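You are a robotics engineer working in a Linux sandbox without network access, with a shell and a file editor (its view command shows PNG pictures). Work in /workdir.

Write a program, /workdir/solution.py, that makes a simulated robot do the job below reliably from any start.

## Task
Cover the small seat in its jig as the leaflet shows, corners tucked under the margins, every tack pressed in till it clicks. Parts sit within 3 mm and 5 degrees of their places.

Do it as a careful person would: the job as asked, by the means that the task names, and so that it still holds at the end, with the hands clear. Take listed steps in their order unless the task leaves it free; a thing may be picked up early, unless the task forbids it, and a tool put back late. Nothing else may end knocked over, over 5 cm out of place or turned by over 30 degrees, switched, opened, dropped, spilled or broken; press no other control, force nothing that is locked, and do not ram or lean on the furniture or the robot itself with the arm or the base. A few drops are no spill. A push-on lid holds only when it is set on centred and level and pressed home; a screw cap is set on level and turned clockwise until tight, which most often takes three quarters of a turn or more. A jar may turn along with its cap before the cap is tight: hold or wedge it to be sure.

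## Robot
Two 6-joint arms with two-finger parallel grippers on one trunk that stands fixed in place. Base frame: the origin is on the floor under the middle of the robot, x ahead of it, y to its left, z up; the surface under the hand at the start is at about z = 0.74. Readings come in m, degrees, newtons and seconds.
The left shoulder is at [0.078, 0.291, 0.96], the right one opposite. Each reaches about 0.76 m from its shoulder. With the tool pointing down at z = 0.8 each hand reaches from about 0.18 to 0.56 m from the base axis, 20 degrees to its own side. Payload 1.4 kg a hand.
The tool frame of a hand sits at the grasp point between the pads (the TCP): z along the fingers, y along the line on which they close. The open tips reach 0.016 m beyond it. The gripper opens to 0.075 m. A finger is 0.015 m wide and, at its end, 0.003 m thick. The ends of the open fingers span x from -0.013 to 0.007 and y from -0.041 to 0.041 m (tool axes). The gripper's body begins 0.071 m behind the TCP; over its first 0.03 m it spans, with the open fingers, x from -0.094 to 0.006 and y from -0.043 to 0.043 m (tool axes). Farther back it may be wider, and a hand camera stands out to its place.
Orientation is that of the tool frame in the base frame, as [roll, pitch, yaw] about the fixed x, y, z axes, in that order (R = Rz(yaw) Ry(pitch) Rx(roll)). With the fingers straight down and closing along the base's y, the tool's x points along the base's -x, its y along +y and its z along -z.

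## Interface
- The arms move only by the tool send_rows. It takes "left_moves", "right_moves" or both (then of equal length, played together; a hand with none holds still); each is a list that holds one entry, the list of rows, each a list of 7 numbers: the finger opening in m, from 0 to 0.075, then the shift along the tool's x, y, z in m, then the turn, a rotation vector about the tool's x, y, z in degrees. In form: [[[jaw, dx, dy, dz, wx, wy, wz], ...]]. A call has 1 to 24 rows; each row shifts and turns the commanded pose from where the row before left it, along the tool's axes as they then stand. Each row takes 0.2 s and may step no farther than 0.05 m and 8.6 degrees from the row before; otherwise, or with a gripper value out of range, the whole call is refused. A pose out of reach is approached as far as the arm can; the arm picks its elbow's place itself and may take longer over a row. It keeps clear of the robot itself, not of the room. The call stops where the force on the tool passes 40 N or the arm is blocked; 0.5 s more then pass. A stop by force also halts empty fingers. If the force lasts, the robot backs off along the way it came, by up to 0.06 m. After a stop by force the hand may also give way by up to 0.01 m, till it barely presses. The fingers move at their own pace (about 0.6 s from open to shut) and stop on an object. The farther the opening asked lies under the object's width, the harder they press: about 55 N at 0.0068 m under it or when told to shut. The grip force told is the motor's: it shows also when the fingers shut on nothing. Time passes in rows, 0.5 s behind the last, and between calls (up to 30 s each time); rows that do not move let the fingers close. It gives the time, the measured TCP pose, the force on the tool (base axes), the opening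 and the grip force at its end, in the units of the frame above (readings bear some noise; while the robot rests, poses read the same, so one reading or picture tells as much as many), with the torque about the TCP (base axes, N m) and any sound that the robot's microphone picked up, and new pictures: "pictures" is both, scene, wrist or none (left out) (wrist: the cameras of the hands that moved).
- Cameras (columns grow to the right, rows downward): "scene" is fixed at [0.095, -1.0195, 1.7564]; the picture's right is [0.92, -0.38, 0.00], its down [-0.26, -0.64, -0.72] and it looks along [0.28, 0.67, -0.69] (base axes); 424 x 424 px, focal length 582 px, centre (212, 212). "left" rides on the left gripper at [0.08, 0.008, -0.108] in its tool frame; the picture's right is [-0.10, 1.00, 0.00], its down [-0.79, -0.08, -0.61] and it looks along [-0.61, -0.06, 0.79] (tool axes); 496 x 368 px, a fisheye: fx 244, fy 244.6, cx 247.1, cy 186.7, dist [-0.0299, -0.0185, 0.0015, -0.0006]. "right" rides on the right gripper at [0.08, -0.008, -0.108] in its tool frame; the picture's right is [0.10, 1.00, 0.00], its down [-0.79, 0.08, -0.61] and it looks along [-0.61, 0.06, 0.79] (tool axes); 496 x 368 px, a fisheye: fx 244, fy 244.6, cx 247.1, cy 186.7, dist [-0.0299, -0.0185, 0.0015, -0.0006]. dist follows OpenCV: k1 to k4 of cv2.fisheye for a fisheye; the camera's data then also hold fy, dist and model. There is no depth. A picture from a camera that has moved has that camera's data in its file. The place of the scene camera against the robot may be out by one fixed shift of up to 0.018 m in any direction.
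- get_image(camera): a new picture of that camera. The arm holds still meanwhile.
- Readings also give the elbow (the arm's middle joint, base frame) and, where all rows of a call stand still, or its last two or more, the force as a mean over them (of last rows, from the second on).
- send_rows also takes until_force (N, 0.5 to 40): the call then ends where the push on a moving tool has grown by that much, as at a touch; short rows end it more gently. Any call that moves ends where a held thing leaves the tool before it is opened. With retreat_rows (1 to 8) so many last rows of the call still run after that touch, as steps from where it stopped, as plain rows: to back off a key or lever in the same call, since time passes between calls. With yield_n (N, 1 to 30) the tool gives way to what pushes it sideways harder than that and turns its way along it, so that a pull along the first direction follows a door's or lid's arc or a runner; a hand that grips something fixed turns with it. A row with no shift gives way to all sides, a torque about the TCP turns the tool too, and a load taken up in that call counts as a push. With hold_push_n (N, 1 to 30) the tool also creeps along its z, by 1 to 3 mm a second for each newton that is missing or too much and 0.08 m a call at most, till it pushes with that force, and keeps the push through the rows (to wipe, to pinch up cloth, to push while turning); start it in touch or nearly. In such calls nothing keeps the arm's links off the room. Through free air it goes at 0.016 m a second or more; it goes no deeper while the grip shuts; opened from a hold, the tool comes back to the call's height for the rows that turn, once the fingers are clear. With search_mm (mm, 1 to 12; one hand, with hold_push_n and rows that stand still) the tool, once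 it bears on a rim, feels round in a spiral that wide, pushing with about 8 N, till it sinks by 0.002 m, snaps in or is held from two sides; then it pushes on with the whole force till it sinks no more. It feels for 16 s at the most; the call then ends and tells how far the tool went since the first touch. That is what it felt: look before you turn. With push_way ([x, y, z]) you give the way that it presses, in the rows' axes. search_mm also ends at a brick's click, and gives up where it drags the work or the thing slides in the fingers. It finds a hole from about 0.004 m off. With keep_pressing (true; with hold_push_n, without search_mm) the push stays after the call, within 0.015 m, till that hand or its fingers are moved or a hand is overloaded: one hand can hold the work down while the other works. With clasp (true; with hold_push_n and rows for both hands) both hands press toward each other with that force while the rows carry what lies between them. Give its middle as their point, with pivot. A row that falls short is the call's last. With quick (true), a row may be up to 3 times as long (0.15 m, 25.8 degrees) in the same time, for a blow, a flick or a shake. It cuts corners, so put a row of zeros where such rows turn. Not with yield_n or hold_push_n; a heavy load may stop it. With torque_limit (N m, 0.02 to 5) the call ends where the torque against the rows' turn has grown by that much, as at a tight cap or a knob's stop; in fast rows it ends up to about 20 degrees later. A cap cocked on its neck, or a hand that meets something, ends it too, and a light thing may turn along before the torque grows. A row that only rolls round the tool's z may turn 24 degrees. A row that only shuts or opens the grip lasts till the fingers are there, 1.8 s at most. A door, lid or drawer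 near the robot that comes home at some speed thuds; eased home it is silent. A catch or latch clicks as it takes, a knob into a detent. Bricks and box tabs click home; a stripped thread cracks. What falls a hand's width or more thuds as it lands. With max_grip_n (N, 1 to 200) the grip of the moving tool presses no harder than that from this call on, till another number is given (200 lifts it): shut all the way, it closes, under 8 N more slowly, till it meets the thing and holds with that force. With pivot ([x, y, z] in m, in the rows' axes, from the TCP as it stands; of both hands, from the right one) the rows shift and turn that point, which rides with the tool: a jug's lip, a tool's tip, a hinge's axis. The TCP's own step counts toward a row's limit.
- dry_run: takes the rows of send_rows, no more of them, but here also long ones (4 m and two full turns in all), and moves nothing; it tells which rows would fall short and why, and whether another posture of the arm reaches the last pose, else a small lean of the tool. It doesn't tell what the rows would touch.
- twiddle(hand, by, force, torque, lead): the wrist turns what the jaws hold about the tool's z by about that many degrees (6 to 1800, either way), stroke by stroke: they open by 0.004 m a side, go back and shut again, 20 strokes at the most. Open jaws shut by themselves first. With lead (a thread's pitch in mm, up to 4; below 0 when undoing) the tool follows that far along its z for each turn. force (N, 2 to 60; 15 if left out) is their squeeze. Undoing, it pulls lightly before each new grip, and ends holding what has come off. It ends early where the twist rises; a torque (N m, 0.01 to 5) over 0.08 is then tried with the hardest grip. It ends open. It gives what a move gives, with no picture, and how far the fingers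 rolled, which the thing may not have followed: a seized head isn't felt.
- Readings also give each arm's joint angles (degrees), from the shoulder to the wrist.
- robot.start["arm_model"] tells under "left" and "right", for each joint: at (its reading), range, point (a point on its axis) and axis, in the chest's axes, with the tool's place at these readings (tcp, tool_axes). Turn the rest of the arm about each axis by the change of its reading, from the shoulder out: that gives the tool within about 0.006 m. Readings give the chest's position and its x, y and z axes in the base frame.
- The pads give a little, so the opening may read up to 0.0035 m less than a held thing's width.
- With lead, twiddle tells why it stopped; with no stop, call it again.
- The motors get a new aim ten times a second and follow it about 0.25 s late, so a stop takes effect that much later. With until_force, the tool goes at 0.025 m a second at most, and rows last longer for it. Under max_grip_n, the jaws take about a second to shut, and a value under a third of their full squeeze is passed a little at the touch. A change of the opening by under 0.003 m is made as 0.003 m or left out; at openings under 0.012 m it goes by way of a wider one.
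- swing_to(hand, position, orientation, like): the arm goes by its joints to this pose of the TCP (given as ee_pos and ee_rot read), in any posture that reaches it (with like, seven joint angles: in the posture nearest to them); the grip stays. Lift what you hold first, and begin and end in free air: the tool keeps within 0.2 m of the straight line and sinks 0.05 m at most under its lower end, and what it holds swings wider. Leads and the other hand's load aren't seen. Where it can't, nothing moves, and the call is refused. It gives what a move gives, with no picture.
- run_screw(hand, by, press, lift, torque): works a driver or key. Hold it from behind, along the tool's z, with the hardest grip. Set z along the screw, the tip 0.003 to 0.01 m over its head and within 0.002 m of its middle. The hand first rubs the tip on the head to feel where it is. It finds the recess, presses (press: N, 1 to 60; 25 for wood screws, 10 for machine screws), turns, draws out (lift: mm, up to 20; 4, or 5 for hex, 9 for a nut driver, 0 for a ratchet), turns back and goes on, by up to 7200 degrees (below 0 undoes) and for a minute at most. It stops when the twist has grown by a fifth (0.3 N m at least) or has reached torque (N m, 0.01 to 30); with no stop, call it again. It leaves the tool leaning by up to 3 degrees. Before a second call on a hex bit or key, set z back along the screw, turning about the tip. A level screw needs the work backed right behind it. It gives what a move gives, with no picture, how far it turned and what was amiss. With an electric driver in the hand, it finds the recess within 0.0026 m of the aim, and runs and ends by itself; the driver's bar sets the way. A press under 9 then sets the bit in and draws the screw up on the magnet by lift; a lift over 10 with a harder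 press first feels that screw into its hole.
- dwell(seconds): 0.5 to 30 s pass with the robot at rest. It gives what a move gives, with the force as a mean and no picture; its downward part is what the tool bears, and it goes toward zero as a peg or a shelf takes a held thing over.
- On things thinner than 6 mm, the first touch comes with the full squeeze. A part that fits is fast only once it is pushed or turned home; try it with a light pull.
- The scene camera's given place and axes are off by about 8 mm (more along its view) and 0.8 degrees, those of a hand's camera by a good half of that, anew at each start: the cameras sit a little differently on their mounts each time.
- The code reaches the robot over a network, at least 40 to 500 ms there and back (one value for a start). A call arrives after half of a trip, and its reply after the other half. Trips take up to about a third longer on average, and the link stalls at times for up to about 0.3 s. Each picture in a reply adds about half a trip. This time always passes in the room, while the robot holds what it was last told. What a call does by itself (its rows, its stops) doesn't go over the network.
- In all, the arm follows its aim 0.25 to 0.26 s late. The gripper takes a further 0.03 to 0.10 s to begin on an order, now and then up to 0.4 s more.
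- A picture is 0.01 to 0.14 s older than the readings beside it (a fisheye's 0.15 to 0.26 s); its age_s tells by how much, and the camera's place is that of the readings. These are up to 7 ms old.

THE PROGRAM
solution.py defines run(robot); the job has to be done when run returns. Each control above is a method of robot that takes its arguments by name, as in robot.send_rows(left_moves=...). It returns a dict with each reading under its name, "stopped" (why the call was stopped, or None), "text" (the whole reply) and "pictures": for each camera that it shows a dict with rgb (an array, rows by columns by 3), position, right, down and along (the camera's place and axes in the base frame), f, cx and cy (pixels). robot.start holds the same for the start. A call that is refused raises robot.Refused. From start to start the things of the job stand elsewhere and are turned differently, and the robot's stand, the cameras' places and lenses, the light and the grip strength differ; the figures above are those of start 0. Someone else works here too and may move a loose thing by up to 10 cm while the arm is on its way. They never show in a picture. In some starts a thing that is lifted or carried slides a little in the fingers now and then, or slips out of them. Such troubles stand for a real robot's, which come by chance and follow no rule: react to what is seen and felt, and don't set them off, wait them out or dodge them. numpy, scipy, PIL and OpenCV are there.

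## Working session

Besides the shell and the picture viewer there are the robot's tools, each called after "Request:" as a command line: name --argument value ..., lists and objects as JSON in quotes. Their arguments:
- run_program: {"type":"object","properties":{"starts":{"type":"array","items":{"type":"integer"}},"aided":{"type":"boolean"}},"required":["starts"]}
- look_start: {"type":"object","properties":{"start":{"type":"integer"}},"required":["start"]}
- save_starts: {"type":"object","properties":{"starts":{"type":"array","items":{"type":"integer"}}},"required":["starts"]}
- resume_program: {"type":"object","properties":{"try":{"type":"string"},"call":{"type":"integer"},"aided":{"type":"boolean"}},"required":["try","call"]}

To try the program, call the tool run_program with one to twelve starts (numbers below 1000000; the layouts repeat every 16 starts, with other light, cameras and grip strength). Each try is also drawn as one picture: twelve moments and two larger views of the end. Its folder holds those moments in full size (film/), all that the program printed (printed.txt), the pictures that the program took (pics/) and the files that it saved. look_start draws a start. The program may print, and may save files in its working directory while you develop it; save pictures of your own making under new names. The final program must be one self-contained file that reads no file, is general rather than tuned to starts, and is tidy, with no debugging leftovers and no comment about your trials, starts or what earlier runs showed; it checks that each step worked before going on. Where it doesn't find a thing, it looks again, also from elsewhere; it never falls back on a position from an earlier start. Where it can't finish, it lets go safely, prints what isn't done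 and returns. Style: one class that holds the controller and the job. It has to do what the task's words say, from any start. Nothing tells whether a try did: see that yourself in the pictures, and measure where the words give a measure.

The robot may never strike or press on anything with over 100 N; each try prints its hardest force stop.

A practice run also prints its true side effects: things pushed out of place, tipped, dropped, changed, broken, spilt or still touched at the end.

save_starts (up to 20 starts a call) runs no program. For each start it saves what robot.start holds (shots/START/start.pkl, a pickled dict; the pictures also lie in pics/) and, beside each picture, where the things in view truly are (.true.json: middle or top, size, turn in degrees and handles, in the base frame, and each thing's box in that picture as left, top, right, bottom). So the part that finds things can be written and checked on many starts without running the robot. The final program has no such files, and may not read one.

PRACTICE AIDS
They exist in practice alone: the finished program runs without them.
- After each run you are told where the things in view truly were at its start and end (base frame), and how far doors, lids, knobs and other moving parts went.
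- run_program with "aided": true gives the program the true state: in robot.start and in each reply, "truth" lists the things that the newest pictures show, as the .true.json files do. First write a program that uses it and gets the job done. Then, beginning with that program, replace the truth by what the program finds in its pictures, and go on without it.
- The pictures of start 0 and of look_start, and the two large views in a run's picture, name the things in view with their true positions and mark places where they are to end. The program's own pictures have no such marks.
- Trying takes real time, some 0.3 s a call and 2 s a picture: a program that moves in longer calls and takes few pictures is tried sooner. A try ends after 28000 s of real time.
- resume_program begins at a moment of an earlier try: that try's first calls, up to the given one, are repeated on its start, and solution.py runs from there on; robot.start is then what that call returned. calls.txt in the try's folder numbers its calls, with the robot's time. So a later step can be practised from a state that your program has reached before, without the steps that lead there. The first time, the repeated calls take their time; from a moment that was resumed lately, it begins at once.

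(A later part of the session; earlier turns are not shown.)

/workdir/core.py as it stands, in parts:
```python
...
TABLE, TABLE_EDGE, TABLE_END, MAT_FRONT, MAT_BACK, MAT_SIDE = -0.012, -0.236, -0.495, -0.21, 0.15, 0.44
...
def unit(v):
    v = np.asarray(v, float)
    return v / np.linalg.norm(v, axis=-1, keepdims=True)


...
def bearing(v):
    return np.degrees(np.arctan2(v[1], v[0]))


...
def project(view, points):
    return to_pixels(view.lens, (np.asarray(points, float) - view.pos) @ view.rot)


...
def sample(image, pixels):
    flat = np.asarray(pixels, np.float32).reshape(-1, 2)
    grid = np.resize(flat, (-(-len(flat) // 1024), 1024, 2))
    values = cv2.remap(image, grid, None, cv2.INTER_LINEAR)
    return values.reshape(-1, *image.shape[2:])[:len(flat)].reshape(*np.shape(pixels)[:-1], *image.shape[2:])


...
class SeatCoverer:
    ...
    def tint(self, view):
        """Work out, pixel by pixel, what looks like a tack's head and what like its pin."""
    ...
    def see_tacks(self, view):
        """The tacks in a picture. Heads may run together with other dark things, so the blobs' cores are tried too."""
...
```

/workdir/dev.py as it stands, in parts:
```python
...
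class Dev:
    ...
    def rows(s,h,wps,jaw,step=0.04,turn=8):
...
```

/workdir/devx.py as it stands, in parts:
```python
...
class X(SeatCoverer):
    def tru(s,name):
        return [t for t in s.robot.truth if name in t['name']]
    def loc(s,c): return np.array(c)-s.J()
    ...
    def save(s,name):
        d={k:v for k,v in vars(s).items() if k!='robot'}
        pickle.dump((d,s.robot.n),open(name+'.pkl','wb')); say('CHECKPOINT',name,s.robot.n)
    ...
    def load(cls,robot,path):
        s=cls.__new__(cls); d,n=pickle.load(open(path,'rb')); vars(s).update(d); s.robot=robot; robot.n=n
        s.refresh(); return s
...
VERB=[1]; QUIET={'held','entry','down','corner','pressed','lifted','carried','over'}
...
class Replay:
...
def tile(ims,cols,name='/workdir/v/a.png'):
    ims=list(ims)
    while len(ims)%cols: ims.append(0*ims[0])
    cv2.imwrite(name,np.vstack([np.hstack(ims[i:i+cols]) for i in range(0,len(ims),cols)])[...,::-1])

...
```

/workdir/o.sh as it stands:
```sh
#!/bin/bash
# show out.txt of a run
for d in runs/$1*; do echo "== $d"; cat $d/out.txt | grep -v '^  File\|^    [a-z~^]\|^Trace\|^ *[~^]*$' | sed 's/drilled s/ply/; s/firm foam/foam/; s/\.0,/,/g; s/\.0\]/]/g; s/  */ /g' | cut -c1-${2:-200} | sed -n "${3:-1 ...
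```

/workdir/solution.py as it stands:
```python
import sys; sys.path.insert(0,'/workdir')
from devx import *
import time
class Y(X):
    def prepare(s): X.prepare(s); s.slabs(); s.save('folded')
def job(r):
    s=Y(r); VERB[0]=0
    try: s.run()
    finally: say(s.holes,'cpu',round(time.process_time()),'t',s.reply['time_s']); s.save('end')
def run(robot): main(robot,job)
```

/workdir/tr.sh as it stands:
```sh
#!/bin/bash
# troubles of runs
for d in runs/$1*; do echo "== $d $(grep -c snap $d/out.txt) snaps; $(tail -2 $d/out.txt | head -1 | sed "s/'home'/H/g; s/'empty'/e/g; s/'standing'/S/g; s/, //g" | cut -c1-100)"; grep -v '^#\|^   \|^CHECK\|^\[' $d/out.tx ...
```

Request:
run_program --starts '[100,102,110,112]' --aided true

```text
start 100: the program ran to its end; ended at 1785 s after 690 calls; force stops 1, the hardest at 40 N; side effects: none; picture: runs/057_start100/film.png
truly, at the start (base frame, m): firm foam slab middle [0.535, 0.125, 0.775], turned -90.0 degrees; drilled seat ply middle [0.535, -0.485, 0.765], turned -90.0 degrees; press tack middle [0.32, -0.176, 0.76], turned -106.0 degrees; press tack middle [0.399, 0.132, 0.76], turned -9.0 degrees; press tack middle [0.289, 0.084, 0.75], turned -172.0 degrees; press tack middle [0.408, 0.06, 0.76], turned 91.0 degrees; press tack middle [0.325, 0.142, 0.76], turned 0.0 degrees; press tack middle [0.306, -0.581, 0.76], turned -5.0 degrees; press tack middle [0.398, -0.58, 0.76], turned 86.0 degrees; press tack middle [0.288, -0.302, 0.748], turned -103.0 degrees; press tack middle [0.285, -0.495, 0.751], turned 137.0 degrees; press tack middle [0.369, -0.322, 0.76], turned -56.0 degrees; front right linen corner middle [0.418, -0.297, 0.811], turned to -35.1 degrees (shut -60.0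, open 93.0); yellow air stapler magazine slide middle [0.365, 0.718, 0.762], slid to 0.0 (shut 0.0, open 0.11); right linen margin middle [0.51, -0.311, 0.812], turned to -35.1 degrees (shut -60.0, open 93.0); front linen margin middle [0.403, -0.18, 0.812], turned to -35.1 degrees (shut -60.0, open 93.0)
truly, at the end (base frame, m): firm foam slab middle [0.511, -0.181, 0.771], turned -89.0 degrees; drilled seat ply middle [0.51, -0.181, 0.79], turned -90.0 degrees; press tack middle [0.541, -0.282, 0.798], turned 157.0 degrees; press tack middle [0.434, -0.122, 0.798], turned 105.0 degrees; press tack middle [0.48, -0.08, 0.798], turned 147.0 degrees; press tack middle [0.54, -0.08, 0.798], turned 168.0 degrees; press tack middle [0.434, -0.182, 0.798], turned 99.0 degrees; press tack middle [0.586, -0.121, 0.798], turned 173.0 degrees; press tack middle [0.434, -0.242, 0.798], turned -166.0 degrees; press tack middle [0.586, -0.241, 0.798], turned -148.0 degrees; press tack middle [0.586, -0.181, 0.798], turned -177.0 degrees; press tack middle [0.481, -0.282, 0.798], turned 155.0 degrees; front right linen corner middle [0.439, -0.278, 0.796], turned to 90.7 degrees (shut -60.0, open 93.0); right linen margin middle [0.512, -0.285, 0.798], turned to 91.2 degrees (shut -60.0, open 93.0); front linen margin middle [0.432, -0.181, 0.798], turned to 91.2 degrees (shut -60.0, open 93.0)
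truly, parts that move: front right linen corner turns from -60 (shut) to 93 (open) degrees: -35.1 at the start, -35.9 to 93 on the way, 90.7 at the end; yellow air stapler magazine slide slides from 0 (shut) to 110 (open) mm: 0 at the start, 0 to 0 on the way, 0 at the end; right linen margin turns from -60 (shut) to 93 (open) degrees: -35.1 at the start, -35.5 to 92.2 on the way, 91.2 at the end; front linen margin turns from -60 (shut) to 93 (open) degrees: -35.1 at the start, -39 to 91.8 on the way, 91.2 at the end; yellow air stapler trigger turns from 0 (shut) to 14 (open) degrees: -0 at the start, -0 to -0 on the way, -0 at the end; front left linen corner turns from -60 (shut) to 93 (open) degrees: -35.1 at the start, -36 to 91.1 on the way, 90.7 at the end; left linen margin turns from -60 (shut) to 93 (open) degrees: -35.1 at the start, -35.6 to 91.7 on the way, 91.2 at the end; back right linen corner turns from -60 (shut) to 93 (open) degrees: -35.1 at the start, -35.2 to 92.1 on the way, 90.7 at the end

start 102: the program ran to its end; ended at 1502 s after 626 calls; force stops 1, the hardest at 40 N; side effects: none; picture: runs/057_start102/film.png
truly, at the start (base frame, m): firm foam slab middle [0.485, 0.275, 0.775], turned -90.0 degrees; drilled seat ply middle [0.485, -0.335, 0.765], turned -90.0 degrees; press tack middle [0.261, 0.162, 0.76], turned -80.0 degrees; press tack middle [0.334, 0.433, 0.748], turned -92.0 degrees; press tack middle [0.271, 0.241, 0.76], turned 25.0 degrees; press tack middle [0.265, 0.02, 0.76], turned -135.0 degrees; press tack middle [0.235, 0.308, 0.748], turned 16.0 degrees; press tack middle [0.257, -0.163, 0.76], turned -101.0 degrees; press tack middle [0.261, -0.425, 0.76], turned -63.0 degrees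; press tack middle [0.27, -0.236, 0.76], turned -65.0 degrees; press tack middle [0.27, -0.202, 0.76], turned -64.0 degrees; press tack middle [0.36, -0.403, 0.76], turned 6.0 degrees; front linen margin middle [0.354, -0.03, 0.812], turned to -35.1 degrees (shut -60.0, open 93.0); front left linen corner middle [0.368, 0.087, 0.811], turned to -35.1 degrees (shut -60.0, open 93.0); front right linen corner middle [0.368, -0.147, 0.811], turned to -35.1 degrees (shut -60.0, open 93.0); covering jig middle [0.43, -0.03, 0.753], turned -90.0 degrees
truly, at the end (base frame, m): firm foam slab middle [0.46, -0.029, 0.771], turned -90.0 degrees; drilled seat ply middle [0.459, -0.029, 0.79], turned -90.0 degrees; press tack middle [0.489, 0.072, 0.798], turned 122.0 degrees; press tack middle [0.429, 0.072, 0.798], turned 138.0 degrees; press tack middle [0.535, 0.031, 0.798], turned 177.0 degrees; press tack middle [0.383, 0.031, 0.798], turned 118.0 degrees; press tack middle [0.383, -0.029, 0.798], turned 123.0 degrees; press tack middle [0.489, -0.13, 0.798], turned 174.0 degrees; press tack middle [0.383, -0.089, 0.798], turned -170.0 degrees; press tack middle [0.429, -0.13, 0.798], turned 178.0 degrees; press tack middle [0.535, -0.089, 0.798], turned -39.0 degrees; press tack middle [0.535, -0.029, 0.798], turned -123.0 degrees; yellow air stapler magazine slide middle [0.315, 0.868, 0.762], slid to 0.0 (shut 0.0, open 0.11)
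truly, parts that move: front linen margin turns from -60 (shut) to 93 (open) degrees: -35.1 at the start, -35.3 to 92.1 on the way, 91.2 at the end; front left linen corner turns from -60 (shut) to 93 (open) degrees: -35.1 at the start, -35.1 to 91.3 on the way, 90.7 at the end; front right linen corner turns from -60 (shut) to 93 (open) degrees: -35.1 at the start, -35.6 to 90.8 on the way, 90.6 at the end; left linen margin turns from -60 (shut) to 93 (open) degrees: -35.1 at the start, -35.4 to 91.8 on the way, 91.2 at the end; back left linen corner turns from -60 (shut) to 93 (open) degrees: -35.1 at the start, -35.5 to 91.3 on the way, 90.7 at the end; yellow air stapler magazine slide slides from 0 (shut) to 110 (open) mm: 0 at the start, 0 to 0 on the way, 0 at the end; right linen margin turns from -60 (shut) to 93 (open) degrees: -35.1 at the start, -36.5 to 91.7 on the way, 91.2 at the end; back right linen corner turns from -60 (shut) to 93 (open) degrees: -35.1 at the start, -35.8 to 92.1 on the way, 90.7 at the end

start 110: the program ran to its end; ended at 2281 s after 912 calls; force stops 0; side effects: none; picture: runs/057_start110/film.png
truly, at the start (base frame, m): firm foam slab middle [0.485, 0.325, 0.775], turned -90.0 degrees; drilled seat ply middle [0.485, -0.285, 0.765], turned -90.0 degrees; press tack middle [0.235, 0.408, 0.748], turned -126.0 degrees; press tack middle [0.301, 0.188, 0.76], turned 25.0 degrees; press tack middle [0.258, 0.161, 0.76], turned -115.0 degrees; press tack middle [0.272, 0.244, 0.76], turned 56.0 degrees; press tack middle [0.294, 0.362, 0.76], turned 170.0 degrees; press tack middle [0.232, -0.104, 0.748], turned 86.0 degrees; press tack middle [0.233, -0.006, 0.748], turned -110.0 degrees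; press tack middle [0.282, -0.12, 0.76], turned -53.0 degrees; press tack middle [0.27, -0.271, 0.76], turned 78.0 degrees; press tack middle [0.349, -0.168, 0.76], turned 81.0 degrees; front linen margin middle [0.354, 0.02, 0.812], turned to -35.1 degrees (shut -60.0, open 93.0); front right linen corner middle [0.368, -0.097, 0.811], turned to -35.1 degrees (shut -60.0, open 93.0); front left linen corner middle [0.368, 0.137, 0.811], turned to -35.1 degrees (shut -60.0, open 93.0); covering jig middle [0.43, 0.02, 0.753], turned -90.0 degrees
truly, at the end (base frame, m): firm foam slab middle [0.462, 0.021, 0.771], turned -90.0 degrees; drilled seat ply middle [0.46, 0.02, 0.79], turned -90.0 degrees; press tack middle [0.384, 0.08, 0.798], turned 174.0 degrees; press tack middle [0.384, 0.02, 0.798], turned 144.0 degrees; press tack middle [0.385, -0.04, 0.798], turned 65.0 degrees; press tack middle [0.491, -0.081, 0.798], turned -145.0 degrees; press tack middle [0.537, -0.04, 0.798], turned -132.0 degrees; press tack middle [0.431, -0.081, 0.798], turned -140.0 degrees
truly, parts that move: front linen margin turns from -60 (shut) to 93 (open) degrees: -35.1 at the start, -41.9 to 92.4 on the way, 91.2 at the end; front right linen corner turns from -60 (shut) to 93 (open) degrees: -35.1 at the start, -35.3 to 91.7 on the way, 90.7 at the end; front left linen corner turns from -60 (shut) to 93 (open) degrees: -35.1 at the start, -35.4 to 91 on the way, 90.7 at the end; left linen margin turns from -60 (shut) to 93 (open) degrees: -35.1 at the start, -60 to 91.6 on the way, 91.2 at the end; back left linen corner turns from -60 (shut) to 93 (open) degrees: -35.1 at the start, -60 to 91.6 on the way, 90.5 at the end; right linen margin turns from -60 (shut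) to 93 (open) degrees: -35.1 at the start, -35.7 to 92.2 on the way, 91.2 at the end; back right linen corner turns from -60 (shut) to 93 (open) degrees: -35.1 at the start, -35.9 to 92.9 on the way, 90.7 at the end; back linen margin turns from -60 (shut) to 93 (open) degrees: -35.1 at the start, -40.5 to 92.4 on the way, 91.2 at the end

start 112: the program ran to its end; ended at 1896 s after 761 calls; force stops 3, the hardest at 40 N; side effects: none; picture: runs/057_start112/film.png
truly, at the start (base frame, m): firm foam slab middle [0.535, 0.225, 0.775], turned -90.0 degrees; drilled seat ply middle [0.535, -0.385, 0.765], turned -90.0 degrees; press tack middle [0.369, 0.065, 0.76], turned 102.0 degrees; press tack middle [0.4, 0.233, 0.76], turned 176.0 degrees; press tack middle [0.331, 0.334, 0.76], turned -90.0 degrees; press tack middle [0.453, 0.385, 0.748], turned 67.0 degrees; press tack middle [0.41, 0.267, 0.76], turned 49.0 degrees; press tack middle [0.34, -0.099, 0.76], turned -162.0 degrees; press tack middle [0.287, -0.024, 0.751], turned 170.0 degrees; press tack middle [0.334, -0.478, 0.76], turned 177.0 degrees; press tack middle [0.323, -0.291, 0.76], turned -22.0 degrees; press tack middle [0.315, -0.232, 0.76], turned -87.0 degrees; front linen margin middle [0.403, -0.08, 0.812], turned to -35.1 degrees (shut -60.0, open 93.0); front right linen corner middle [0.418, -0.197, 0.811], turned to -35.1 degrees (shut -60.0, open 93.0); front left linen corner middle [0.418, 0.037, 0.811], turned to -35.1 degrees (shut -60.0, open 93.0); right linen margin middle [0.51, -0.211, 0.812], turned to -35.1 degrees (shut -60.0, open 93.0)
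truly, at the end (base frame, m): firm foam slab middle [0.511, -0.079, 0.771], turned -90.0 degrees; drilled seat ply middle [0.51, -0.08, 0.79], turned -90.0 degrees; press tack middle [0.434, -0.02, 0.798], turned 113.0 degrees; press tack middle [0.434, -0.08, 0.798], turned 142.0 degrees; press tack middle [0.48, 0.021, 0.798], turned 173.0 degrees; press tack middle [0.54, -0.181, 0.798], turned 170.0 degrees; press tack middle [0.434, -0.14, 0.798], turned -40.0 degrees; press tack middle [0.586, -0.08, 0.798], turned 172.0 degrees; press tack middle [0.48, -0.181, 0.798], turned -138.0 degrees; press tack middle [0.586, -0.14, 0.798], turned 171.0 degrees; yellow air stapler magazine slide middle [0.365, 0.818, 0.762], slid to 0.0 (shut 0.0, open 0.11); front right linen corner middle [0.439, -0.177, 0.796], turned to 90.7 degrees (shut -60.0, open 93.0)
truly, parts that move: front linen margin turns from -60 (shut) to 93 (open) degrees: -35.1 at the start, -38.2 to 92.3 on the way, 91.2 at the end; front right linen corner turns from -60 (shut) to 93 (open) degrees: -35.1 at the start, -35.8 to 92.9 on the way, 90.7 at the end; front left linen corner turns from -60 (shut) to 93 (open) degrees: -35.1 at the start, -35.6 to 91.9 on the way, 90.7 at the end; right linen margin turns from -60 (shut) to 93 (open) degrees: -35.1 at the start, -37.6 to 92.4 on the way, 91.2 at the end; left linen margin turns from -60 (shut) to 93 (open) degrees: -35.1 at the start, -36.4 to 92.5 on the way, 91.2 at the end; back left linen corner turns from -60 (shut) to 93 (open) degrees: -35.1 at the start, -35.4 to 91.6 on the way, 90.7 at the end; yellow air stapler magazine slide slides from 0 (shut) to 110 (open) mm: 0 at the start, 0 to 0 on the way, 0 at the end; yellow air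 stapler trigger turns from 0 (shut) to 14 (open) degrees: -0 at the start, -0 to -0 on the way, -0 at the end
```

```bash
cd /workdir && cp final_v1.py solution.py && ./tr.sh 057; grep -n -B5 -A2 "stopped on its way" runs/057_*/out.txt | cut -c15-200 | head -40
```

```text
== runs/057_start100 10 snaps; [HHHHHHHHHH] cpu 27 t 1785.2
      1 the foam has left the fingers; looking again
      1 The seat is covered, and all ten tacks have clicked.
   !72 None stopped in row 6 (right hand): the held thing left the tool; the commanded pose is now the measure
   !278 snap stopped in row 2 (right hand): the force on the tool passed its limit at 40 N (the readings are f
== runs/057_start102 10 snaps; [HHHHHHHHHH] cpu 28 t 1501.9
      1 the left arm was stopped on its way; going on
      1 a tack has moved; going on
      1 The seat is covered, and all ten tacks have clicked.
   !516 snap stopped in row 2 (right hand): the force on the tool passed its limit at 40 N (the readings are f
== runs/057_start110 10 snaps; [HHHHHHHHHH] cpu 47 t 2280.8
      7 a tack has moved; going on
      2 the foam has left the fingers; looking again
      2 the fingers don't get hold of a tack; going on
      1 the left hand doesn't get to its place; going on
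      1 a tack doesn't come to lie right; going on
      1 The seat is covered, and all ten tacks have clicked.
   !54 thud, thud stopped in row 10 (left hand): the held thing left the tool; the commanded pose is now the m
   !72 None stopped in row 9 (left hand): the held thing left the tool; the commanded pose is now the measured
== runs/057_start112 10 snaps; [HHHHHHHHHH] cpu 39 t 1896.2
      3 a tack has moved; going on
      1 the fingers don't get hold of a tack; going on
      1 a tack isn't where it was; going on
      1 The seat is covered, and all ten tacks have clicked.
   !373 snap stopped in row 2 (right hand): the force on the tool passed its limit at 40 N (the readings are f
   !480 snap stopped in row 2 (left hand): the force on the tool passed its limit at 40 N (the readings are fr
   !622 snap stopped in row 2 (right hand): the force on the tool passed its limit at 40 N (the readings are f
102/out.txt-45-#259 l jab 0.009000000000000001 t 628 p [ 76  63 111] w 0.0
102/out.txt-46-#261 l standing 2 0.79 t 630 p [73 65 82] w 0.0
102/out.txt-47-#264 l inspect 1.27 -169 | mid [-226  338   -4] 90 err [-0.8 -0.2  0. ] 91 | t 637 p [-189  331   47] w 0.0598
102/out.txt-48-#264 l shift pin 11 0 0.6 left t 637 p [-189  331   47] w 0.0598
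102/out.txt-49-#266 l again pin 1.27 [0. 0. 0.] | mid [-226  338   -4] 90 err [-0.8 -0.2  0. ] 91 | t 643 p [-240  333   35] w 0.0137
102/out.txt:50:the left arm was stopped on its way; going on
102/out.txt-51-#281 l inspect 1.11 86 | mid [-126  464   -4] 90 err [0.3 0.8 0. ] 91 | t 680 p [-97 466  41] w 0.0601
102/out.txt-52-#281 l shift head 86 0 4.0 left t 680 p [-97 466  41] w 0.0601
```

```bash
cd /workdir && python - <<'E'
import pickle,numpy as np
L=pickle.load(open('runs/057_start102/log.pkl','rb'))
for i in range(268,280):
    n,k,r=L[i]; rows=np.array((k.get('left_moves') or k.get('right_moves'))[0])
    print(i,len(rows),'sum',np.round(np.linalg.norm(rows[:,1:4],axis=1).sum(),3),r['left_ee_pos'],r['left_ee_rot'],r['left_contact_force'],r['left_width'],np.round(r['left_joint angles']).astype(int),r['stopped'],round(r['time_s']-L[i-1][2]['time_s'],1))
E
./o.sh 057_start110 170 | sed -n '1,400p' | grep -n -B2 "has moved\|don't get hold\|doesn't get\|lie right" | cut -c1-175 | head -70
```

```text
268 9 sum 0.002 [0.2218, 0.3058, 0.7706] [-179.6, 1.4, -171.2] [-0.5, 0.2, -0.8] 0.0137 [ -4   8   0 151  19  90   5] None 2.4
269 12 sum 0.012 [0.2207, 0.3052, 0.7583] [-178.7, 0.2, -171.8] [-0.4, 1.2, 0.3] 0.0137 [ -4  13   0 151  16  89   4] None 3.0
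270 4 sum 0.0 [0.2207, 0.3063, 0.7589] [-178.8, 0.3, -171.7] [1.0, -1.1, -0.5] 0.0036 [ -4  12   0 151  16  89   4] None 1.8
271 3 sum 0.025 [0.2209, 0.3059, 0.7825] [-178.8, 0.3, -171.8] [1.3, 0.5, -1.6] 0.0036 [ -4   6   0 150  24  89   4] None 1.1
272 24 sum 0.176 [0.2234, 0.3041, 0.8139] [-178.0, -0.9, -172.3] [0.6, -0.4, -0.4] 0.0036 [ -4   1   0 145  34  88   3] None 1.3
273 18 sum 0.172 [0.3412, 0.3598, 0.7776] [179.0, -4.7, 124.9] [-0.1, 0.6, 0.7] 0.0036 [ -2  27   0 123  32  94 -57] None 4.2
274 3 sum 0.025 [0.3384, 0.3595, 0.7985] [179.3, -5.1, 124.9] [1.2, 0.6, -0.8] 0.0036 [ -2  24   0 122  37  95 -57] None 1.1
275 23 sum 0.24 [0.3804, 0.1495, 0.7962] [178.5, -14.7, 33.2] [0.7, 0.5, 0.5] 0.0036 [  38   25    0  125   24  103 -110] None 5.4
276 11 sum 0.017 [0.3831, 0.1501, 0.7787] [179.3, -15.1, 32.5] [-1.1, 0.1, 0.2] 0.0036 [  38   28    0  125   21  104 -110] None 2.8
277 1 sum 0.0 [0.3831, 0.1502, 0.7788] [179.3, -15.1, 32.5] [-0.3, 0.3, 0.2] 0.0155 [  38   28    0  125   21  104 -110] None 0.8
278 4 sum 0.04 [0.382, 0.1505, 0.8164] [179.5, -15.0, 32.4] [2.0, -0.8, -1.6] 0.0155 [  38   22    0  123   30  104 -110] None 1.4
279 24 sum 0.227 [0.3809, 0.3715, 0.7931] [176.5, -3.1, 153.1] [0.3, -0.4, 0.3] 0.0601 [ -6  33   0 107  40  95 -33] None 5.4
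44-#257 r inspect 0.98 0 | mid [-227 -119 -1] 180 err [1.1 5. 3. ] 91 | t 650 p [-218 -90 42] w 0.0601
45-#257 r shift pin 105 40 2.1 right t 650 p [-218 -90 42] w 0.0601
46:a tack has moved; going on
--
114-#528 l shift pin 85 30 -0.1 left t 1334 p [-130 346 59] w 0.0595
115-#531 l again pin 1.45 [0. 0.9 0. ] | mid [-165 342 8] 90 err [ 1. 0. -0.] 91 | t 1345 p [-168 322 45] w 0.0088
116:the left hand doesn't get to its place; going on
--
129-#586 l shift pin 89 15 -0.5 left t 1480 p [-148 320 58] w 0.0598
130-#589 l again pin 1.18 [0.6 0.6 0. ] | mid [-165 342 8] 90 err [ 0.8 -0.5 -0. ] 91 | t 1492 p [-166 326 45] w 0.0099
131:the fingers don't get hold of a tack; going on
--
133-#605 r inspect 0.97 0 | mid [-227 -119 -1] 180 err [0.7 5.3 3. ] 91 | t 1528 p [-212 -93 43] w 0.0601
134-#605 r shift pin 105 40 2.1 right t 1528 p [-212 -93 43] w 0.0601
135:a tack has moved; going on
--
137-#613 r inspect 0.99 0 | mid [-227 -119 -1] 180 err [0.6 5.3 3. ] 91 | t 1545 p [-213 -91 43] w 0.0601
138-#613 r shift pin 120 40 2.1 right t 1545 p [-213 -91 43] w 0.0601
139:a tack has moved; going on
--
152-#701 r inspect 0.98 0 | mid [-227 -120 -1] 180 err [1.1 3.7 3. ] 91 | t 1764 p [-198 -116 42] w 0.0595
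153-#701 r shift pin 135 40 2.1 right t 1764 p [-198 -116 42] w 0.0595
154:a tack has moved; going on
--
156-#710 r inspect 0.99 0 | mid [-228 -119 -1] 180 err [0.4 4.9 3. ] 91 | t 1788 p [-214 -95 44] w 0.0598
157-#710 r shift pin 105 47 2.0 right t 1788 p [-214 -95 44] w 0.0598
158:a tack has moved; going on
--
160-#747 r inspect 0.97 0 | mid [-227 -119 -1] 180 err [0.6 5.1 3. ] 91 | t 1878 p [-214 -92 44] w 0.0606
161-#747 r shift pin 120 47 2.0 right t 1878 p [-214 -92 44] w 0.0606
162:a tack has moved; going on
--
164-#755 r inspect 0.98 0 | mid [-229 -124 -1] 180 err [-0.9 0.3 3. ] 91 | t 1900 p [-198 -117 42] w 0.0595
165-#755 r shift pin 105 47 2.0 right t 1900 p [-198 -117 42] w 0.0595
166:a tack has moved; going on
--
169-#794 r shift pin -75 -30 1.4 right t 1995 p [-213 -94 43] w 0.0595
170-#797 r again pin 0.76 [ 0.5 -0.1 0. ] | mid [-227 -119 -1] 180 err [1.3 4.6 3. ] 91 | t 2007 p [-224 -121 51] w 0.0195
171:the fingers don't get hold of a tack; going on
--
180-#842 r shift head 114 0 4.0 right t 2125 p [-160 -30 60] w 0.0601
181-#844 r again head 0.9 [-0. 1.5 0. ] | mid [-155 -72 8] 90 err [-0.7 2.2 -0. ] 91 | t 2132 p [-150 -80 44] w 0.0281
182:a tack doesn't come to lie right; going on
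```

```bash
cd /workdir && cat mk.py | head -30; sed -n 90,140p devx.py; ./o.sh 057_start110 170 | grep -n "\[-22[0-9] -1[12]" | cut -c1-150; ls runs/057_start110/pics | grep png | tr '\n' ' ' | cut -c1-1500 | tail -c 900
```

```text
"mk.py RUN CALL...: replay a run with its own core and save the states after these calls"
import os,sys
run=sys.argv[1]; os.environ['CORE']=f'/workdir/runs/{run}'
from devx import *
import devx,core
core.print=lambda *a:None; devx.say=lambda *a:None; VERB[0]=0
r=Replay(run); want=[int(a) for a in sys.argv[2:]]
class Done(BaseException): pass
class Y(X):
    def take(s,reply):
        X.take(s,reply)
        if r.n in want:
            s.save(f'/workdir/runs/{run}/c{r.n}'); print('saved',r.n,reply['time_s'],'aim off',np.round(s.lag(s.active)*1000) if s.active else '')
        if r.n>=max(want): raise Done
base=f'/workdir/runs/{run}/base.txt'
try:
    if os.path.exists(base):
        s=Y.load(r,open(base).read().strip()); s.set_tacks()
    else: Y(r).run()
except Done: pass
            c=project(v,t.head); x,y=int(c[0]),int(c[1]); r=30
            im=cv2.getRectSubPix(v.rgb,(2*r+1,2*r+1),(x,y)); im=cv2.resize((255*(im/255).clip(0,1)**0.7).astype(np.uint8),None,fx=K,fy=K,interpolation=cv2.INTER_CUBIC)
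            e1=unit(np.cross(t.axis,[0.3,0.2,1])); e2=np.cross(t.axis,e1); A=np.linspace(0,2*np.pi,24)[:,None]
            f=lambda P:((project(v,P)-[x-r,y-r]+0.5)*K-0.5).round().astype(np.int32)
            for k in (-1,1):
                for u in f(t.head+k*HEAD_HALF*t.axis+HEAD_RADIUS*(np.cos(A)*e1+np.sin(A)*e2)): cv2.circle(im,tuple(map(int,u)),0,(255,0,0))
            cv2.polylines(im,[f(t.head+np.outer([HEAD_HALF,PIN_END],t.axis))],False,(255,0,0))
            cv2.putText(im,'%.2f %d %d %d'%(t.score,*(t.head*1000).round()),(0,10),0,0.4,(255,255,0)); ims.append(im)
    while len(ims)%10: ims.append(0*ims[0])
    cv2.imwrite(name,np.vstack([np.hstack(ims[i:i+10]) for i in range(0,len(ims),10)])[...,::-1])

class Replay:
    "plays the replies of a logged run back"
    class Refused(Exception): pass
    def __init__(s,run):
        s.log=pickle.load(open(f'/workdir/runs/{run}/log.pkl','rb')); s.start=s.log[0][2]; s.i=0; s.n=0; s.truth=s.start.get('truth')
        import glob
        P=[p for _,_,r in s.log[1:] for p in (r.get('pictures') or {}).values()]
        F=sorted(glob.glob(f'/workdir/runs/{run}/pics/*.png'),key=lambda f:int(os.path.basename(f).split('_')[0]))
        for p,f in zip(P[::-1],F[::-1]): p['file']=f
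    def __getattr__(s,name):
        if name.startswith('__'): raise AttributeError(name)
        def f(**k):
            s.i+=1; s.n+=1
            if s.i>=len(s.log): raise StopIteration
            r=s.log[s.i][2]; s.truth=r.get('truth',s.truth)
            return {**r,'pictures':{c:{**p,'rgb':cv2.imread(p['file'])[...,::-1].copy()} for c,p in (r.get('pictures') or {}).items()}}
        return f
def show_marks(s,v,marks=None):
    im=(255*(v.rgb/255).clip(0,1)**0.8).astype(np.uint8).copy()
    for m in (v.marks if marks is None else marks): cv2.circle(im,tuple(int(round(u)) for u in m[2]),5,(255,0,0),1)
    return im
def tile(ims,cols,name='/workdir/v/a.png'):
    ims=list(ims)
    while len(ims)%cols: ims.append(0*ims[0])
    cv2.imwrite(name,np.vstack([np.hstack(ims[i:i+cols]) for i in range(0,len(ims),cols)])[...,::-1])

class P(X):
    "plays only the pictures of a logged run back"
    def travel(s,*a,**k): pass
    def send(s,*a,**k): return s.reply
    def picture(s,arm):
        r=s.robot
        while True:
            r.i+=1; r.n=r.i; name,k,rep=r.log[r.i]; s.take(rep); r.truth=rep.get('truth',r.truth)
            nxt=r.log[r.i+1] if r.i+1<len(r.log) else None
            if rep.get('pictures') and not (nxt and nxt[1].get('pictures')): break
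        side=list(rep['pictures'])[0]
        p=rep['pictures'][side]
        return s.make_view(s.arms[side],{**p,'rgb':cv2.imread(p['file'])[...,::-1].copy()})
43:#255 r inspect 0.96 0 | mid [-227 -119 -1] 180 err [1. 5.3 3. ] 91 | t 647 p [-218 -90 46] w 0.0601
44:#257 r inspect 0.98 0 | mid [-227 -119 -1] 180 err [1.1 5. 3. ] 91 | t 650 p [-218 -90 42] w 0.0601
132:#603 r inspect 0.95 0 | mid [-227 -120 -1] 180 err [1.3 3.6 3. ] 91 | t 1523 p [-196 -116 48] w 0.0601
133:#605 r inspect 0.97 0 | mid [-227 -119 -1] 180 err [0.7 5.3 3. ] 91 | t 1528 p [-212 -93 43] w 0.0601
136:#611 r inspect 0.97 0 | mid [-227 -119 -1] 180 err [0.7 5.1 3. ] 91 | t 1542 p [-212 -91 43] w 0.0601
137:#613 r inspect 0.99 0 | mid [-227 -119 -1] 180 err [0.6 5.3 3. ] 91 | t 1545 p [-213 -91 43] w 0.0601
151:#699 r inspect 0.96 0 | mid [-227 -119 -1] 180 err [0.6 5.1 3. ] 91 | t 1759 p [-214 -91 48] w 0.0595
152:#701 r inspect 0.98 0 | mid [-227 -120 -1] 180 err [1.1 3.7 3. ] 91 | t 1764 p [-198 -116 42] w 0.0595
155:#708 r inspect 0.96 0 | mid [-227 -120 -1] 180 err [0.5 3.6 3. ] 91 | t 1783 p [-195 -118 44] w 0.0598
156:#710 r inspect 0.99 0 | mid [-228 -119 -1] 180 err [0.4 4.9 3. ] 91 | t 1788 p [-214 -95 44] w 0.0598
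159:#745 r inspect 0.99 0 | mid [-227 -120 -1] 180 err [0.9 4.4 3. ] 91 | t 1876 p [-213 -93 47] w 0.0606
160:#747 r inspect 0.97 0 | mid [-227 -119 -1] 180 err [0.6 5.1 3. ] 91 | t 1878 p [-214 -92 44] w 0.0606
163:#753 r inspect 0.99 0 | mid [-228 -119 -1] 180 err [0.4 4.9 3. ] 91 | t 1894 p [-213 -92 44] w 0.0595
164:#755 r inspect 0.98 0 | mid [-229 -124 -1] 180 err [-0.9 0.3 3. ] 91 | t 1900 p [-198 -117 42] w 0.0595
167:#792 r inspect 0.98 0 | mid [-227 -121 -1] 180 err [0.7 3.5 3. ] 91 | t 1990 p [-196 -114 48] w 0.0595
168:#794 r inspect 0.98 0 | mid [-227 -119 -1] 180 err [0.8 4.7 3. ] 91 | t 1995 p [-213 -94 43] w 0.0595
170:#797 r again pin 0.76 [ 0.5 -0.1 0. ] | mid [-227 -119 -1] 180 err [1.3 4.6 3. ] 91 | t 2007 p [-224 -121 51] w 0.0195
172:#806 r inspect 1.33 -86 | mid [-226 -124 -4] 90 err [-0.4 -1.3 0. ] 91 | t 2028 p [-213 -92 43] w 0.0595
174:#812 l again head 1.04 [ 1. -1.3 0. ] | mid [-225 -126 -4] 90 err [ 0.5 -2.5 0. ] 91 | t 2050 p [-227 -115 30] w 0.0213
g 194_left.png 196_left.png 198_left.png 227_right.png 229_right.png 232_right.png 234_right.png 236_right.png 240_left.png 242_left.png 245_left.png 248_left.png 254_right.png 269_right.png 272_right.png 282_right.png 294_right.png 299_right.png 301_right.png 303_right.png 307_right.png 311_right.png 314_right.png 327_right.png 330_right.png 340_right.png 352_right.png 358_right.png 360_right.png 363_right.png 374_right.png 379_right.png 387_right.png 398_right.png 403_right.png 405_right.png 408_right.png 422_right.png 426_right.png 435_right.png 444_right.png 450_right.png 454_left.png 457_left.png 469_left.png 471_left.png 481_left.png 491_left.png 498_left.png 500_left.png 503_left.png 515_left.png 517_left.png 527_left.png 535_left.png 540_left.png 542_left.png 545_left.png 557_left.png 560_left.png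 571_left.png 581_left.png 586_left.png 588_left.png 591_left.png 601_left.png 604_
```

```bash
cd /workdir && cat > t70.py <<'E'
import sys
run=sys.argv[1]; want=[int(a) for a in sys.argv[2:]]
import os; os.environ['CORE']=f'/workdir/runs/{run}'
from devx import *
import devx,core
core.print=lambda *a:None; devx.say=lambda *a:None; VERB[0]=0
r=Replay(run); V={}
class Done(BaseException): pass
class Y(X):
    def look(s,arm):
        v=X.look(s,arm)
        V[r.n]=(v,[dict(t,loc=s.loc(t['centre'])) for t in s.tru('tack')])
        if r.n>=max(want): raise Done
        return v
try: y=Y(r); y.run()
except (Done,StopIteration): pass
pickle.dump({k:V[k] for k in want if k in V},open(f'/workdir/runs/{run}/views.pkl','wb')); y.save(f'/workdir/runs/{run}/vs'); print(sorted(k for k in want if k in V))
E
time python t70.py 057_start110 255 257 260 603 605 608 792 794 797 806; cat > t71.py <<'E'
from devx import *
V=pickle.load(open('runs/057_start110/views.pkl','rb')); s=X.__new__(X); vars(s).update(pickle.load(open('runs/057_start110/vs.pkl','rb'))[0])
ims=[];im2=[]
for k,(v,T) in V.items():
    p=np.array([-0.227,-0.119,-0.004]); c=project(v,p); s.tint(v)
    f=lambda a:cv2.resize(cv2.getRectSubPix(a.astype(np.float32),(71,71),tuple(map(float,c))),None,fx=2.5,fy=2.5,interpolation=cv2.INTER_CUBIC)
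    ims.append((255*(f(v.rgb)/255).clip(0,1)**0.7).astype(np.uint8)); im2.append((255*f(np.dstack([v.head,v.pin,v.on_table*0.4]))).clip(0,255).astype(np.uint8))
    print(k,np.round(unit(v.pos-p),2),round(np.linalg.norm(v.pos-p),2))
tile(ims+im2,len(ims))
E
python t71.py
```

```text
[255, 257, 260, 603, 605, 792, 794, 797, 806]
255 [-0.18 -0.15  0.97] 0.17
257 [-0.18 -0.15  0.97] 0.16
260 [ 0.25 -0.81  0.53] 0.16
603 [-0.22  0.06  0.97] 0.17
605 [-0.16 -0.17  0.97] 0.16
792 [-0.22  0.07  0.97] 0.17
794 [-0.16 -0.18  0.97] 0.16
797 [-0.04  0.05  1.  ] 0.18
806 [-0.16 -0.17  0.97] 0.16
real	0m49.733s
user	1m12.979s
sys	0m0.779s
```

View /workdir/v/a.png

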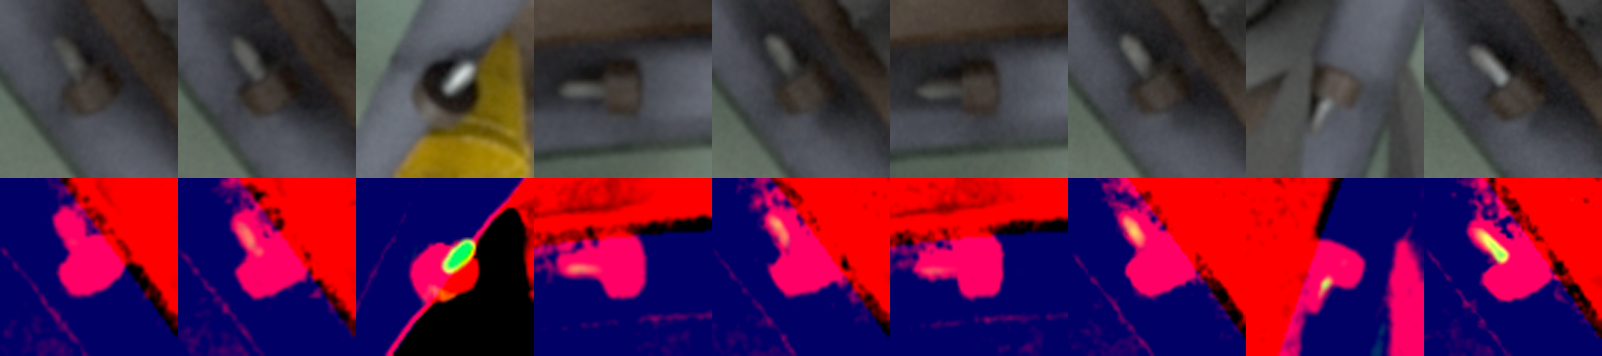

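```bash
cd /workdir && ls *.pkl t[0-9]*.py 2>/dev/null | tr '\n' ' '; grep -l "\] 1[67][0-9] err\|\] 180 err" runs/*/out.txt | while read f; do echo $f $(grep "inspect" $f | grep -c "\] 180 err") true_up $(grep inspect $f | grep -cE "\] (17[0-9]|180|0|1|2) \|"); done | awk '$2>0 || $4>0' | tail -20; grep -h inspect runs/04[5-9]*/out.txt runs/05*/out.txt | grep -E "\] 180 err" | cut -c1-100 | awk '{print $NF}' | head -0; grep inspect runs/0[345]*/out.txt | grep -E "\] 180 err" | grep -v 057_start110 | cut -c6-130 | head -30
```

```text
alltacks.pkl t1.py t10.py t11.py t12.py t13.py t14.py t15.py t16.py t17.py t18.py t19.py t2.py t20.py t21.py t22.py t23.py t24.py t25.py t26.py t27.py t28.py t29.py t3.py t30.py t31.py t32.py t33.py t34.py t35.py t36.py t37.py t38.py t39.py t4.py t40.py t41.py t42.py t43.py t44.py t45.py t46.py t47.py t48.py t49.py t5.py t50.py t51.py t52.py t53.py t54.py t55.py t56.py t57.py t58.py t59.py t6.py t60.py t61.py t62.py t63.py t64.py t65.py t7.py t70.py t71.py t8.py t9.py v37.pkl runs/037_start0/out.txt 2 true_up 7
runs/038_start0/out.txt 26 true_up 26
runs/038_start3/out.txt 30 true_up 30
runs/038_start4/out.txt 30 true_up 10
runs/038_start5/out.txt 54 true_up 54
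runs/043_start0/out.txt 3 true_up 2
runs/043_start4/out.txt 2 true_up 2
runs/043_start5/out.txt 8 true_up 6
runs/047_start11/out.txt 4 true_up 0
runs/047_start12/out.txt 3 true_up 1
runs/047_start14/out.txt 3 true_up 0
runs/047_start8/out.txt 2 true_up 0
runs/047_start9/out.txt 1 true_up 0
runs/051_start10/out.txt 2 true_up 2
runs/051_start3/out.txt 4 true_up 4
runs/051_start913/out.txt 4 true_up 0
runs/057_start100/out.txt 2 true_up 2
runs/057_start102/out.txt 4 true_up 0
runs/057_start110/out.txt 18 true_up 0
runs/057_start112/out.txt 8 true_up 8
037_start0/out.txt:#331 r inspect 1.13 0 | mid [-222   57   -1] 180 err [1.1 0.8 0. ] 180 | t 778 p [-210   83   47] w 0.0597
037_start0/out.txt:#333 r inspect 1.17 0 | mid [-224   57   -1] 180 err [-0.6  1.3  0. ] 180 | t 781 p [-222   86   44] w 0.0
038_start0/out.txt:#335 r inspect 1.12 0 | mid [-223   57   -1] 180 err [-0.2  1.5  0. ] 180 | t 791 p [-211   77   49] w 0.0
038_start0/out.txt:#337 r inspect 1.19 0 | mid [-224   58   -1] 180 err [-0.7  2.1  0. ] 180 | t 794 p [-226   83   42] w 0.0
038_start0/out.txt:#682 r inspect 1.14 0 | mid [-223   56   -1] 180 err [0.5 0.3 0. ] 180 | t 1511 p [-190   55   46] w 0.06
038_start0/out.txt:#684 r inspect 1.11 0 | mid [-224   58   -1] 180 err [-0.9  1.9  0. ] 180 | t 1516 p [-208   80   40] w 0.
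038_start0/out.txt:#688 r inspect 1.2 0 | mid [-224   58   -1] 180 err [-1.  2.  0.] 180 | t 1522 p [-208   80   41] w 0.06
038_start0/out.txt:#690 r inspect 1.16 0 | mid [-224   58   -1] 180 err [-1.4  2.2  0. ] 180 | t 1525 p [-226   81   36] w 0.
038_start0/out.txt:#726 l inspect 1.24 0 | mid [-222   56   -1] 180 err [1.5 0.  0. ] 180 | t 1610 p [-192   50   52] w 0.059
038_start0/out.txt:#728 l inspect 1.19 0 | mid [-224   55   -1] 180 err [-0.7 -1.   0. ] 180 | t 1616 p [-227   25   49] w 0.
038_start0/out.txt:#732 l inspect 1.2 0 | mid [-224   55   -1] 180 err [-0.9 -1.2  0. ] 180 | t 1623 p [-230   25   48] w 0.0
038_start0/out.txt:#734 l inspect 1.17 0 | mid [-223   55   -1] 180 err [ 0.2 -0.7  0. ] 180 | t 1626 p [-215   24   48] w 0.
038_start0/out.txt:#767 r inspect 1.11 0 | mid [-223   57   -1] 180 err [-0.1  0.8  0. ] 180 | t 1697 p [-209   81   41] w 0.
038_start0/out.txt:#769 r inspect 1.15 0 | mid [-224   57   -1] 180 err [-0.8  1.2  0. ] 180 | t 1700 p [-224   82   37] w 0.
038_start0/out.txt:#773 r inspect 1.17 0 | mid [-224   57   -1] 180 err [-1.3  1.1  0. ] 180 | t 1706 p [-222   83   42] w 0.
038_start0/out.txt:#775 r inspect 1.24 0 | mid [-222   56   -1] 180 err [ 0.9 -0.2  0. ] 180 | t 1712 p [-196   57   38] w 0.
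038_start0/out.txt:#808 l inspect 1.17 0 | mid [-223   55   -1] 180 err [-0.1 -1.   0. ] 180 | t 1784 p [-236   21   48] w 0.
038_start0/out.txt:#810 l inspect 1.2 0 | mid [-223   55   -1] 180 err [-0.1 -0.8  0. ] 180 | t 1787 p [-214   24   48] w 0.0
038_start0/out.txt:#814 l inspect 1.2 0 | mid [-223   55   -1] 180 err [ 0.1 -0.8  0. ] 180 | t 1793 p [-214   25   49] w 0.0
038_start0/out.txt:#816 l inspect 1.13 0 | mid [-222   56   -1] 180 err [1.  0.1 0. ] 180 | t 1798 p [-194   49   44] w 0.059
038_start0/out.txt:#848 r inspect 1.15 0 | mid [-224   57   -1] 180 err [-0.9  1.1  0. ] 180 | t 1870 p [-223   80   47] w 0.
038_start0/out.txt:#850 r inspect 1.13 0 | mid [-222   55   -1] 180 err [ 0.8 -0.5  0. ] 180 | t 1877 p [-195   56   38] w 0.
038_start0/out.txt:#854 r inspect 1.13 0 | mid [-222   56   -1] 180 err [ 1.  -0.1  0. ] 180 | t 1883 p [-189   56   44] w 0.
038_start0/out.txt:#856 r inspect 1.17 0 | mid [-224   57   -1] 180 err [-0.8  1.2  0. ] 180 | t 1888 p [-207   78   41] w 0.
038_start0/out.txt:#890 l inspect 1.18 0 | mid [-223   55   -1] 180 err [ 0.5 -1.   0. ] 180 | t 1968 p [-212   26   53] w 0.
038_start0/out.txt:#892 l inspect 1.22 0 | mid [-222   56   -1] 180 err [ 1.  -0.2  0. ] 180 | t 1972 p [-196   49   43] w 0.
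038_start0/out.txt:#896 l inspect 1.23 0 | mid [-222   56   -1] 180 err [1.2 0.1 0. ] 180 | t 1979 p [-192   49   49] w 0.059
038_start0/out.txt:#898 l inspect 1.19 0 | mid [-224   55   -1] 180 err [-0.7 -1.3  0. ] 180 | t 1985 p [-226   27   47] w 0.
038_start3/out.txt:#252 r inspect 1.02 0 | mid [-229 -275   -1] 180 err [ 1.6 -0.6  0. ] 180 | t 600 p [-200 -283   43] w 0.0
038_start3/out.txt:#254 r inspect 1.05 0 | mid [-230 -274   -1] 180 err [1.2 0.3 0. ] 180 | t 604 p [-211 -254   42] w 0.0598
```

```bash
cd /workdir && nproc && cat > t72.py <<'E'
import sys,os
run=sys.argv[1]; os.environ['CORE']=f'/workdir/runs/{run}'
from devx import *
import devx,core
core.print=lambda *a:None; devx.say=lambda *a:None; VERB[0]=0
r=Replay(run); V=[]
class Y(X):
    def view_ground(s,place,distance,turned=0):
        v=X.view_ground(s,place,distance,turned)
        if v is not None:
            w=Bag(**{k:x for k,x in vars(v).items() if k in('side','rgb','pos','rot','lens','free','width','brightest')}); w.rgb=w.rgb.astype(np.float16)
            V.append(Bag(run=run,n=r.n,view=w,place=place,distance=distance,truth=[dict(t,loc=s.loc(t['centre'])) for t in s.tru('tack')]))
        return v
try: y=Y(r); y.run()
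except BaseException as e: print(run,type(e).__name__,r.n)
pickle.dump(V,open(f'/workdir/ds/{run}.pkl','wb')); print(run,len(V))
E
mkdir -p ds; ls runs | grep -E "^(047|051|057)_" | OMP_NUM_THREADS=1 OPENBLAS_NUM_THREADS=1 xargs -P 6 -n1 python t72.py 2>&1 | tr '\n' ';'; python -c "
import pickle;V=pickle.load(open('/workdir/ds/057_start110.pkl','rb'));print(V[8].truth[0])"
```

```text
2
047_start10 0;047_start15 0;047_start13 25;047_start14 31;047_start11 31;047_start8 30;051_start2 0;047_start9 97;047_start12 89;051_start909 0;051_start15 25;051_start10 29;051_start9 27;051_start3 28;051_start904 28;057_start100 26;057_start102 28;051_start913 32;057_start112 50;057_start110 86;{'name': 'press tack', 'centre': [0.235, 0.408, 0.748], 'size': [0.016, 0.016, 0.022], 'yaw': -126.0, 'tilt': 91, 'foot_top_z': [0.74, 0.756], 'loc': array([-0.225,  0.388, -0.004])}
```

```bash
cd /workdir && cat > t73.py <<'E'
import sys,glob,time
from devx import *
s=X.__new__(X); vars(s).update(pickle.load(open('runs/057_start110/vs.pkl','rb'))[0])
res=[]
for f in sorted(glob.glob('ds/0*.pkl')):
    for d in pickle.load(open(f,'rb')):
        v=d.view; v.rgb=v.rgb.astype(np.float32)
        T=[t for t in d.truth if t['loc'][2]<0.03]
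        found=s.see_tacks(v)
        for t in T:
            near=np.linalg.norm((t['loc']-d.place)[:2])<(0.04 if d.distance<0.2 else 0.12)
            if not near or not sample(v.free,project(v,t['loc'][None]))[0]: continue
            m=min(found,key=lambda k:np.linalg.norm(k.head+0.007*k.axis-t['loc']),default=None)
            e=np.linalg.norm(m.head+0.007*m.axis-t['loc']) if m else 1
            up=t['tilt']>160
            if e>0.02: kind='miss'
            elif (m.axis[2]>0.85)!=up: kind='wrongkind'
            elif e>0.005 or not up and abs((bearing(m.axis)-t['yaw']+90)%180-90)>20: kind='off'
            else: kind='ok'
            res.append((d.distance<0.2,up,kind,d.run,d.n,round(m.score,2) if m else 0,e))
        A=[t['loc'] for t in d.truth]
        for k in found:
            if k.head[2]<0.03 and k.head[0]<MAT_BACK and min([np.linalg.norm(k.head-a) for a in A],default=1)>0.025: res.append((d.distance<0.2,False,'phantom',d.run,d.n,round(k.score,2),0))
from collections import Counter
print(sorted(Counter(r[:3] for r in res).items()))
print('err',np.mean([r[6] for r in res if r[0] and r[2]=='ok'])*1000)
print(Counter((r[2],r[1],r[3][:3]+r[3][9:]) for r in res if r[0] and r[2]!='ok'))
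pickle.dump(res,open('ds/res_'+sys.argv[1]+'.pk','wb'))
E
time python t73.py base
```

```text
[((False, False, 'miss'), 8), ((False, False, 'off'), 165), ((False, False, 'ok'), 21), ((False, False, 'phantom'), 3), ((False, False, 'wrongkind'), 6), ((False, True, 'ok'), 5), ((False, True, 'wrongkind'), 1), ((True, False, 'miss'), 5), ((True, False, 'off'), 303), ((True, False, 'ok'), 30), ((True, False, 'phantom'), 7), ((True, False, 'wrongkind'), 45), ((True, True, 'ok'), 16)]
err 1.1278444643151813
Counter({('off', False, '04712'): 33, ('off', False, '0478'): 21, ('off', False, '051904'): 21, ('off', False, '057110'): 21, ('off', False, '04714'): 19, ('off', False, '0479'): 19, ('off', False, '05115'): 19, ('off', False, '057112'): 19, ('off', False, '0519'): 18, ('wrongkind', False, '057110'): 18, ('off', False, '04713'): 17, ('off', False, '051913'): 17, ('off', False, '057100'): 17, ('off', False, '04711'): 16, ('off', False, '05110'): 16, ('off', False, '057102'): 16, ('off', False, '0513'): 14, ('wrongkind', False, '04711'): 4, ('wrongkind', False, '04712'): 4, ('miss', False, '0479'): 4, ('wrongkind', False, '0479'): 4, ('wrongkind', False, '051913'): 4, ('wrongkind', False, '057102'): 4, ('wrongkind', False, '04714'): 3, ('phantom', False, '051913'): 3, ('wrongkind', False, '04713'): 2, ('wrongkind', False, '0478'): 2, ('phantom', False, '057112'): 2, ('phantom', False, '04712'): 1, ('phantom', False, '0479'): 1, ('miss', False, '05110'): 1})
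real	1m30.143s
user	1m28.868s
sys	0m2.330s
```

```bash
cd /workdir && sed -i 's/ or not up and abs((bearing(m.axis)-t\[.yaw.\]+90)%180-90)>20//' t73.py && cat > t74.py <<'E'
import sys,glob
from devx import *
s=X.__new__(X); vars(s).update(pickle.load(open('runs/057_start110/vs.pkl','rb'))[0])
R=[r for r in pickle.load(open('ds/res_base.pk','rb')) if r[0] and (r[2]=='wrongkind' or r[1])]
seen={}; ims=[]
for r in R:
    if seen.get((r[3],r[1]),0)>=2: continue
    seen[r[3],r[1]]=seen.get((r[3],r[1]),0)+1
    d=[d for d in pickle.load(open(f'ds/{r[3]}.pkl','rb')) if d.n==r[4]][0]; v=d.view; v.rgb=v.rgb.astype(np.float32)
    t=min(d.truth,key=lambda t:np.linalg.norm(t['loc']-d.place)); c=project(v,t['loc'])
    im=cv2.resize(cv2.getRectSubPix(v.rgb,(61,61),tuple(map(float,c))),None,fx=2.3,fy=2.3,interpolation=cv2.INTER_CUBIC); im=(255*(im/255).clip(0,1)**0.7).astype(np.uint8).copy()
    cv2.putText(im,f"{r[3][:3]}_{r[3][9:]} {t['tilt']} {r[5]}",(0,10),0,0.4,(255,255,0)); ims.append(im)
tile(ims,9)
E
python t74.py
```

```text
(no output)
```

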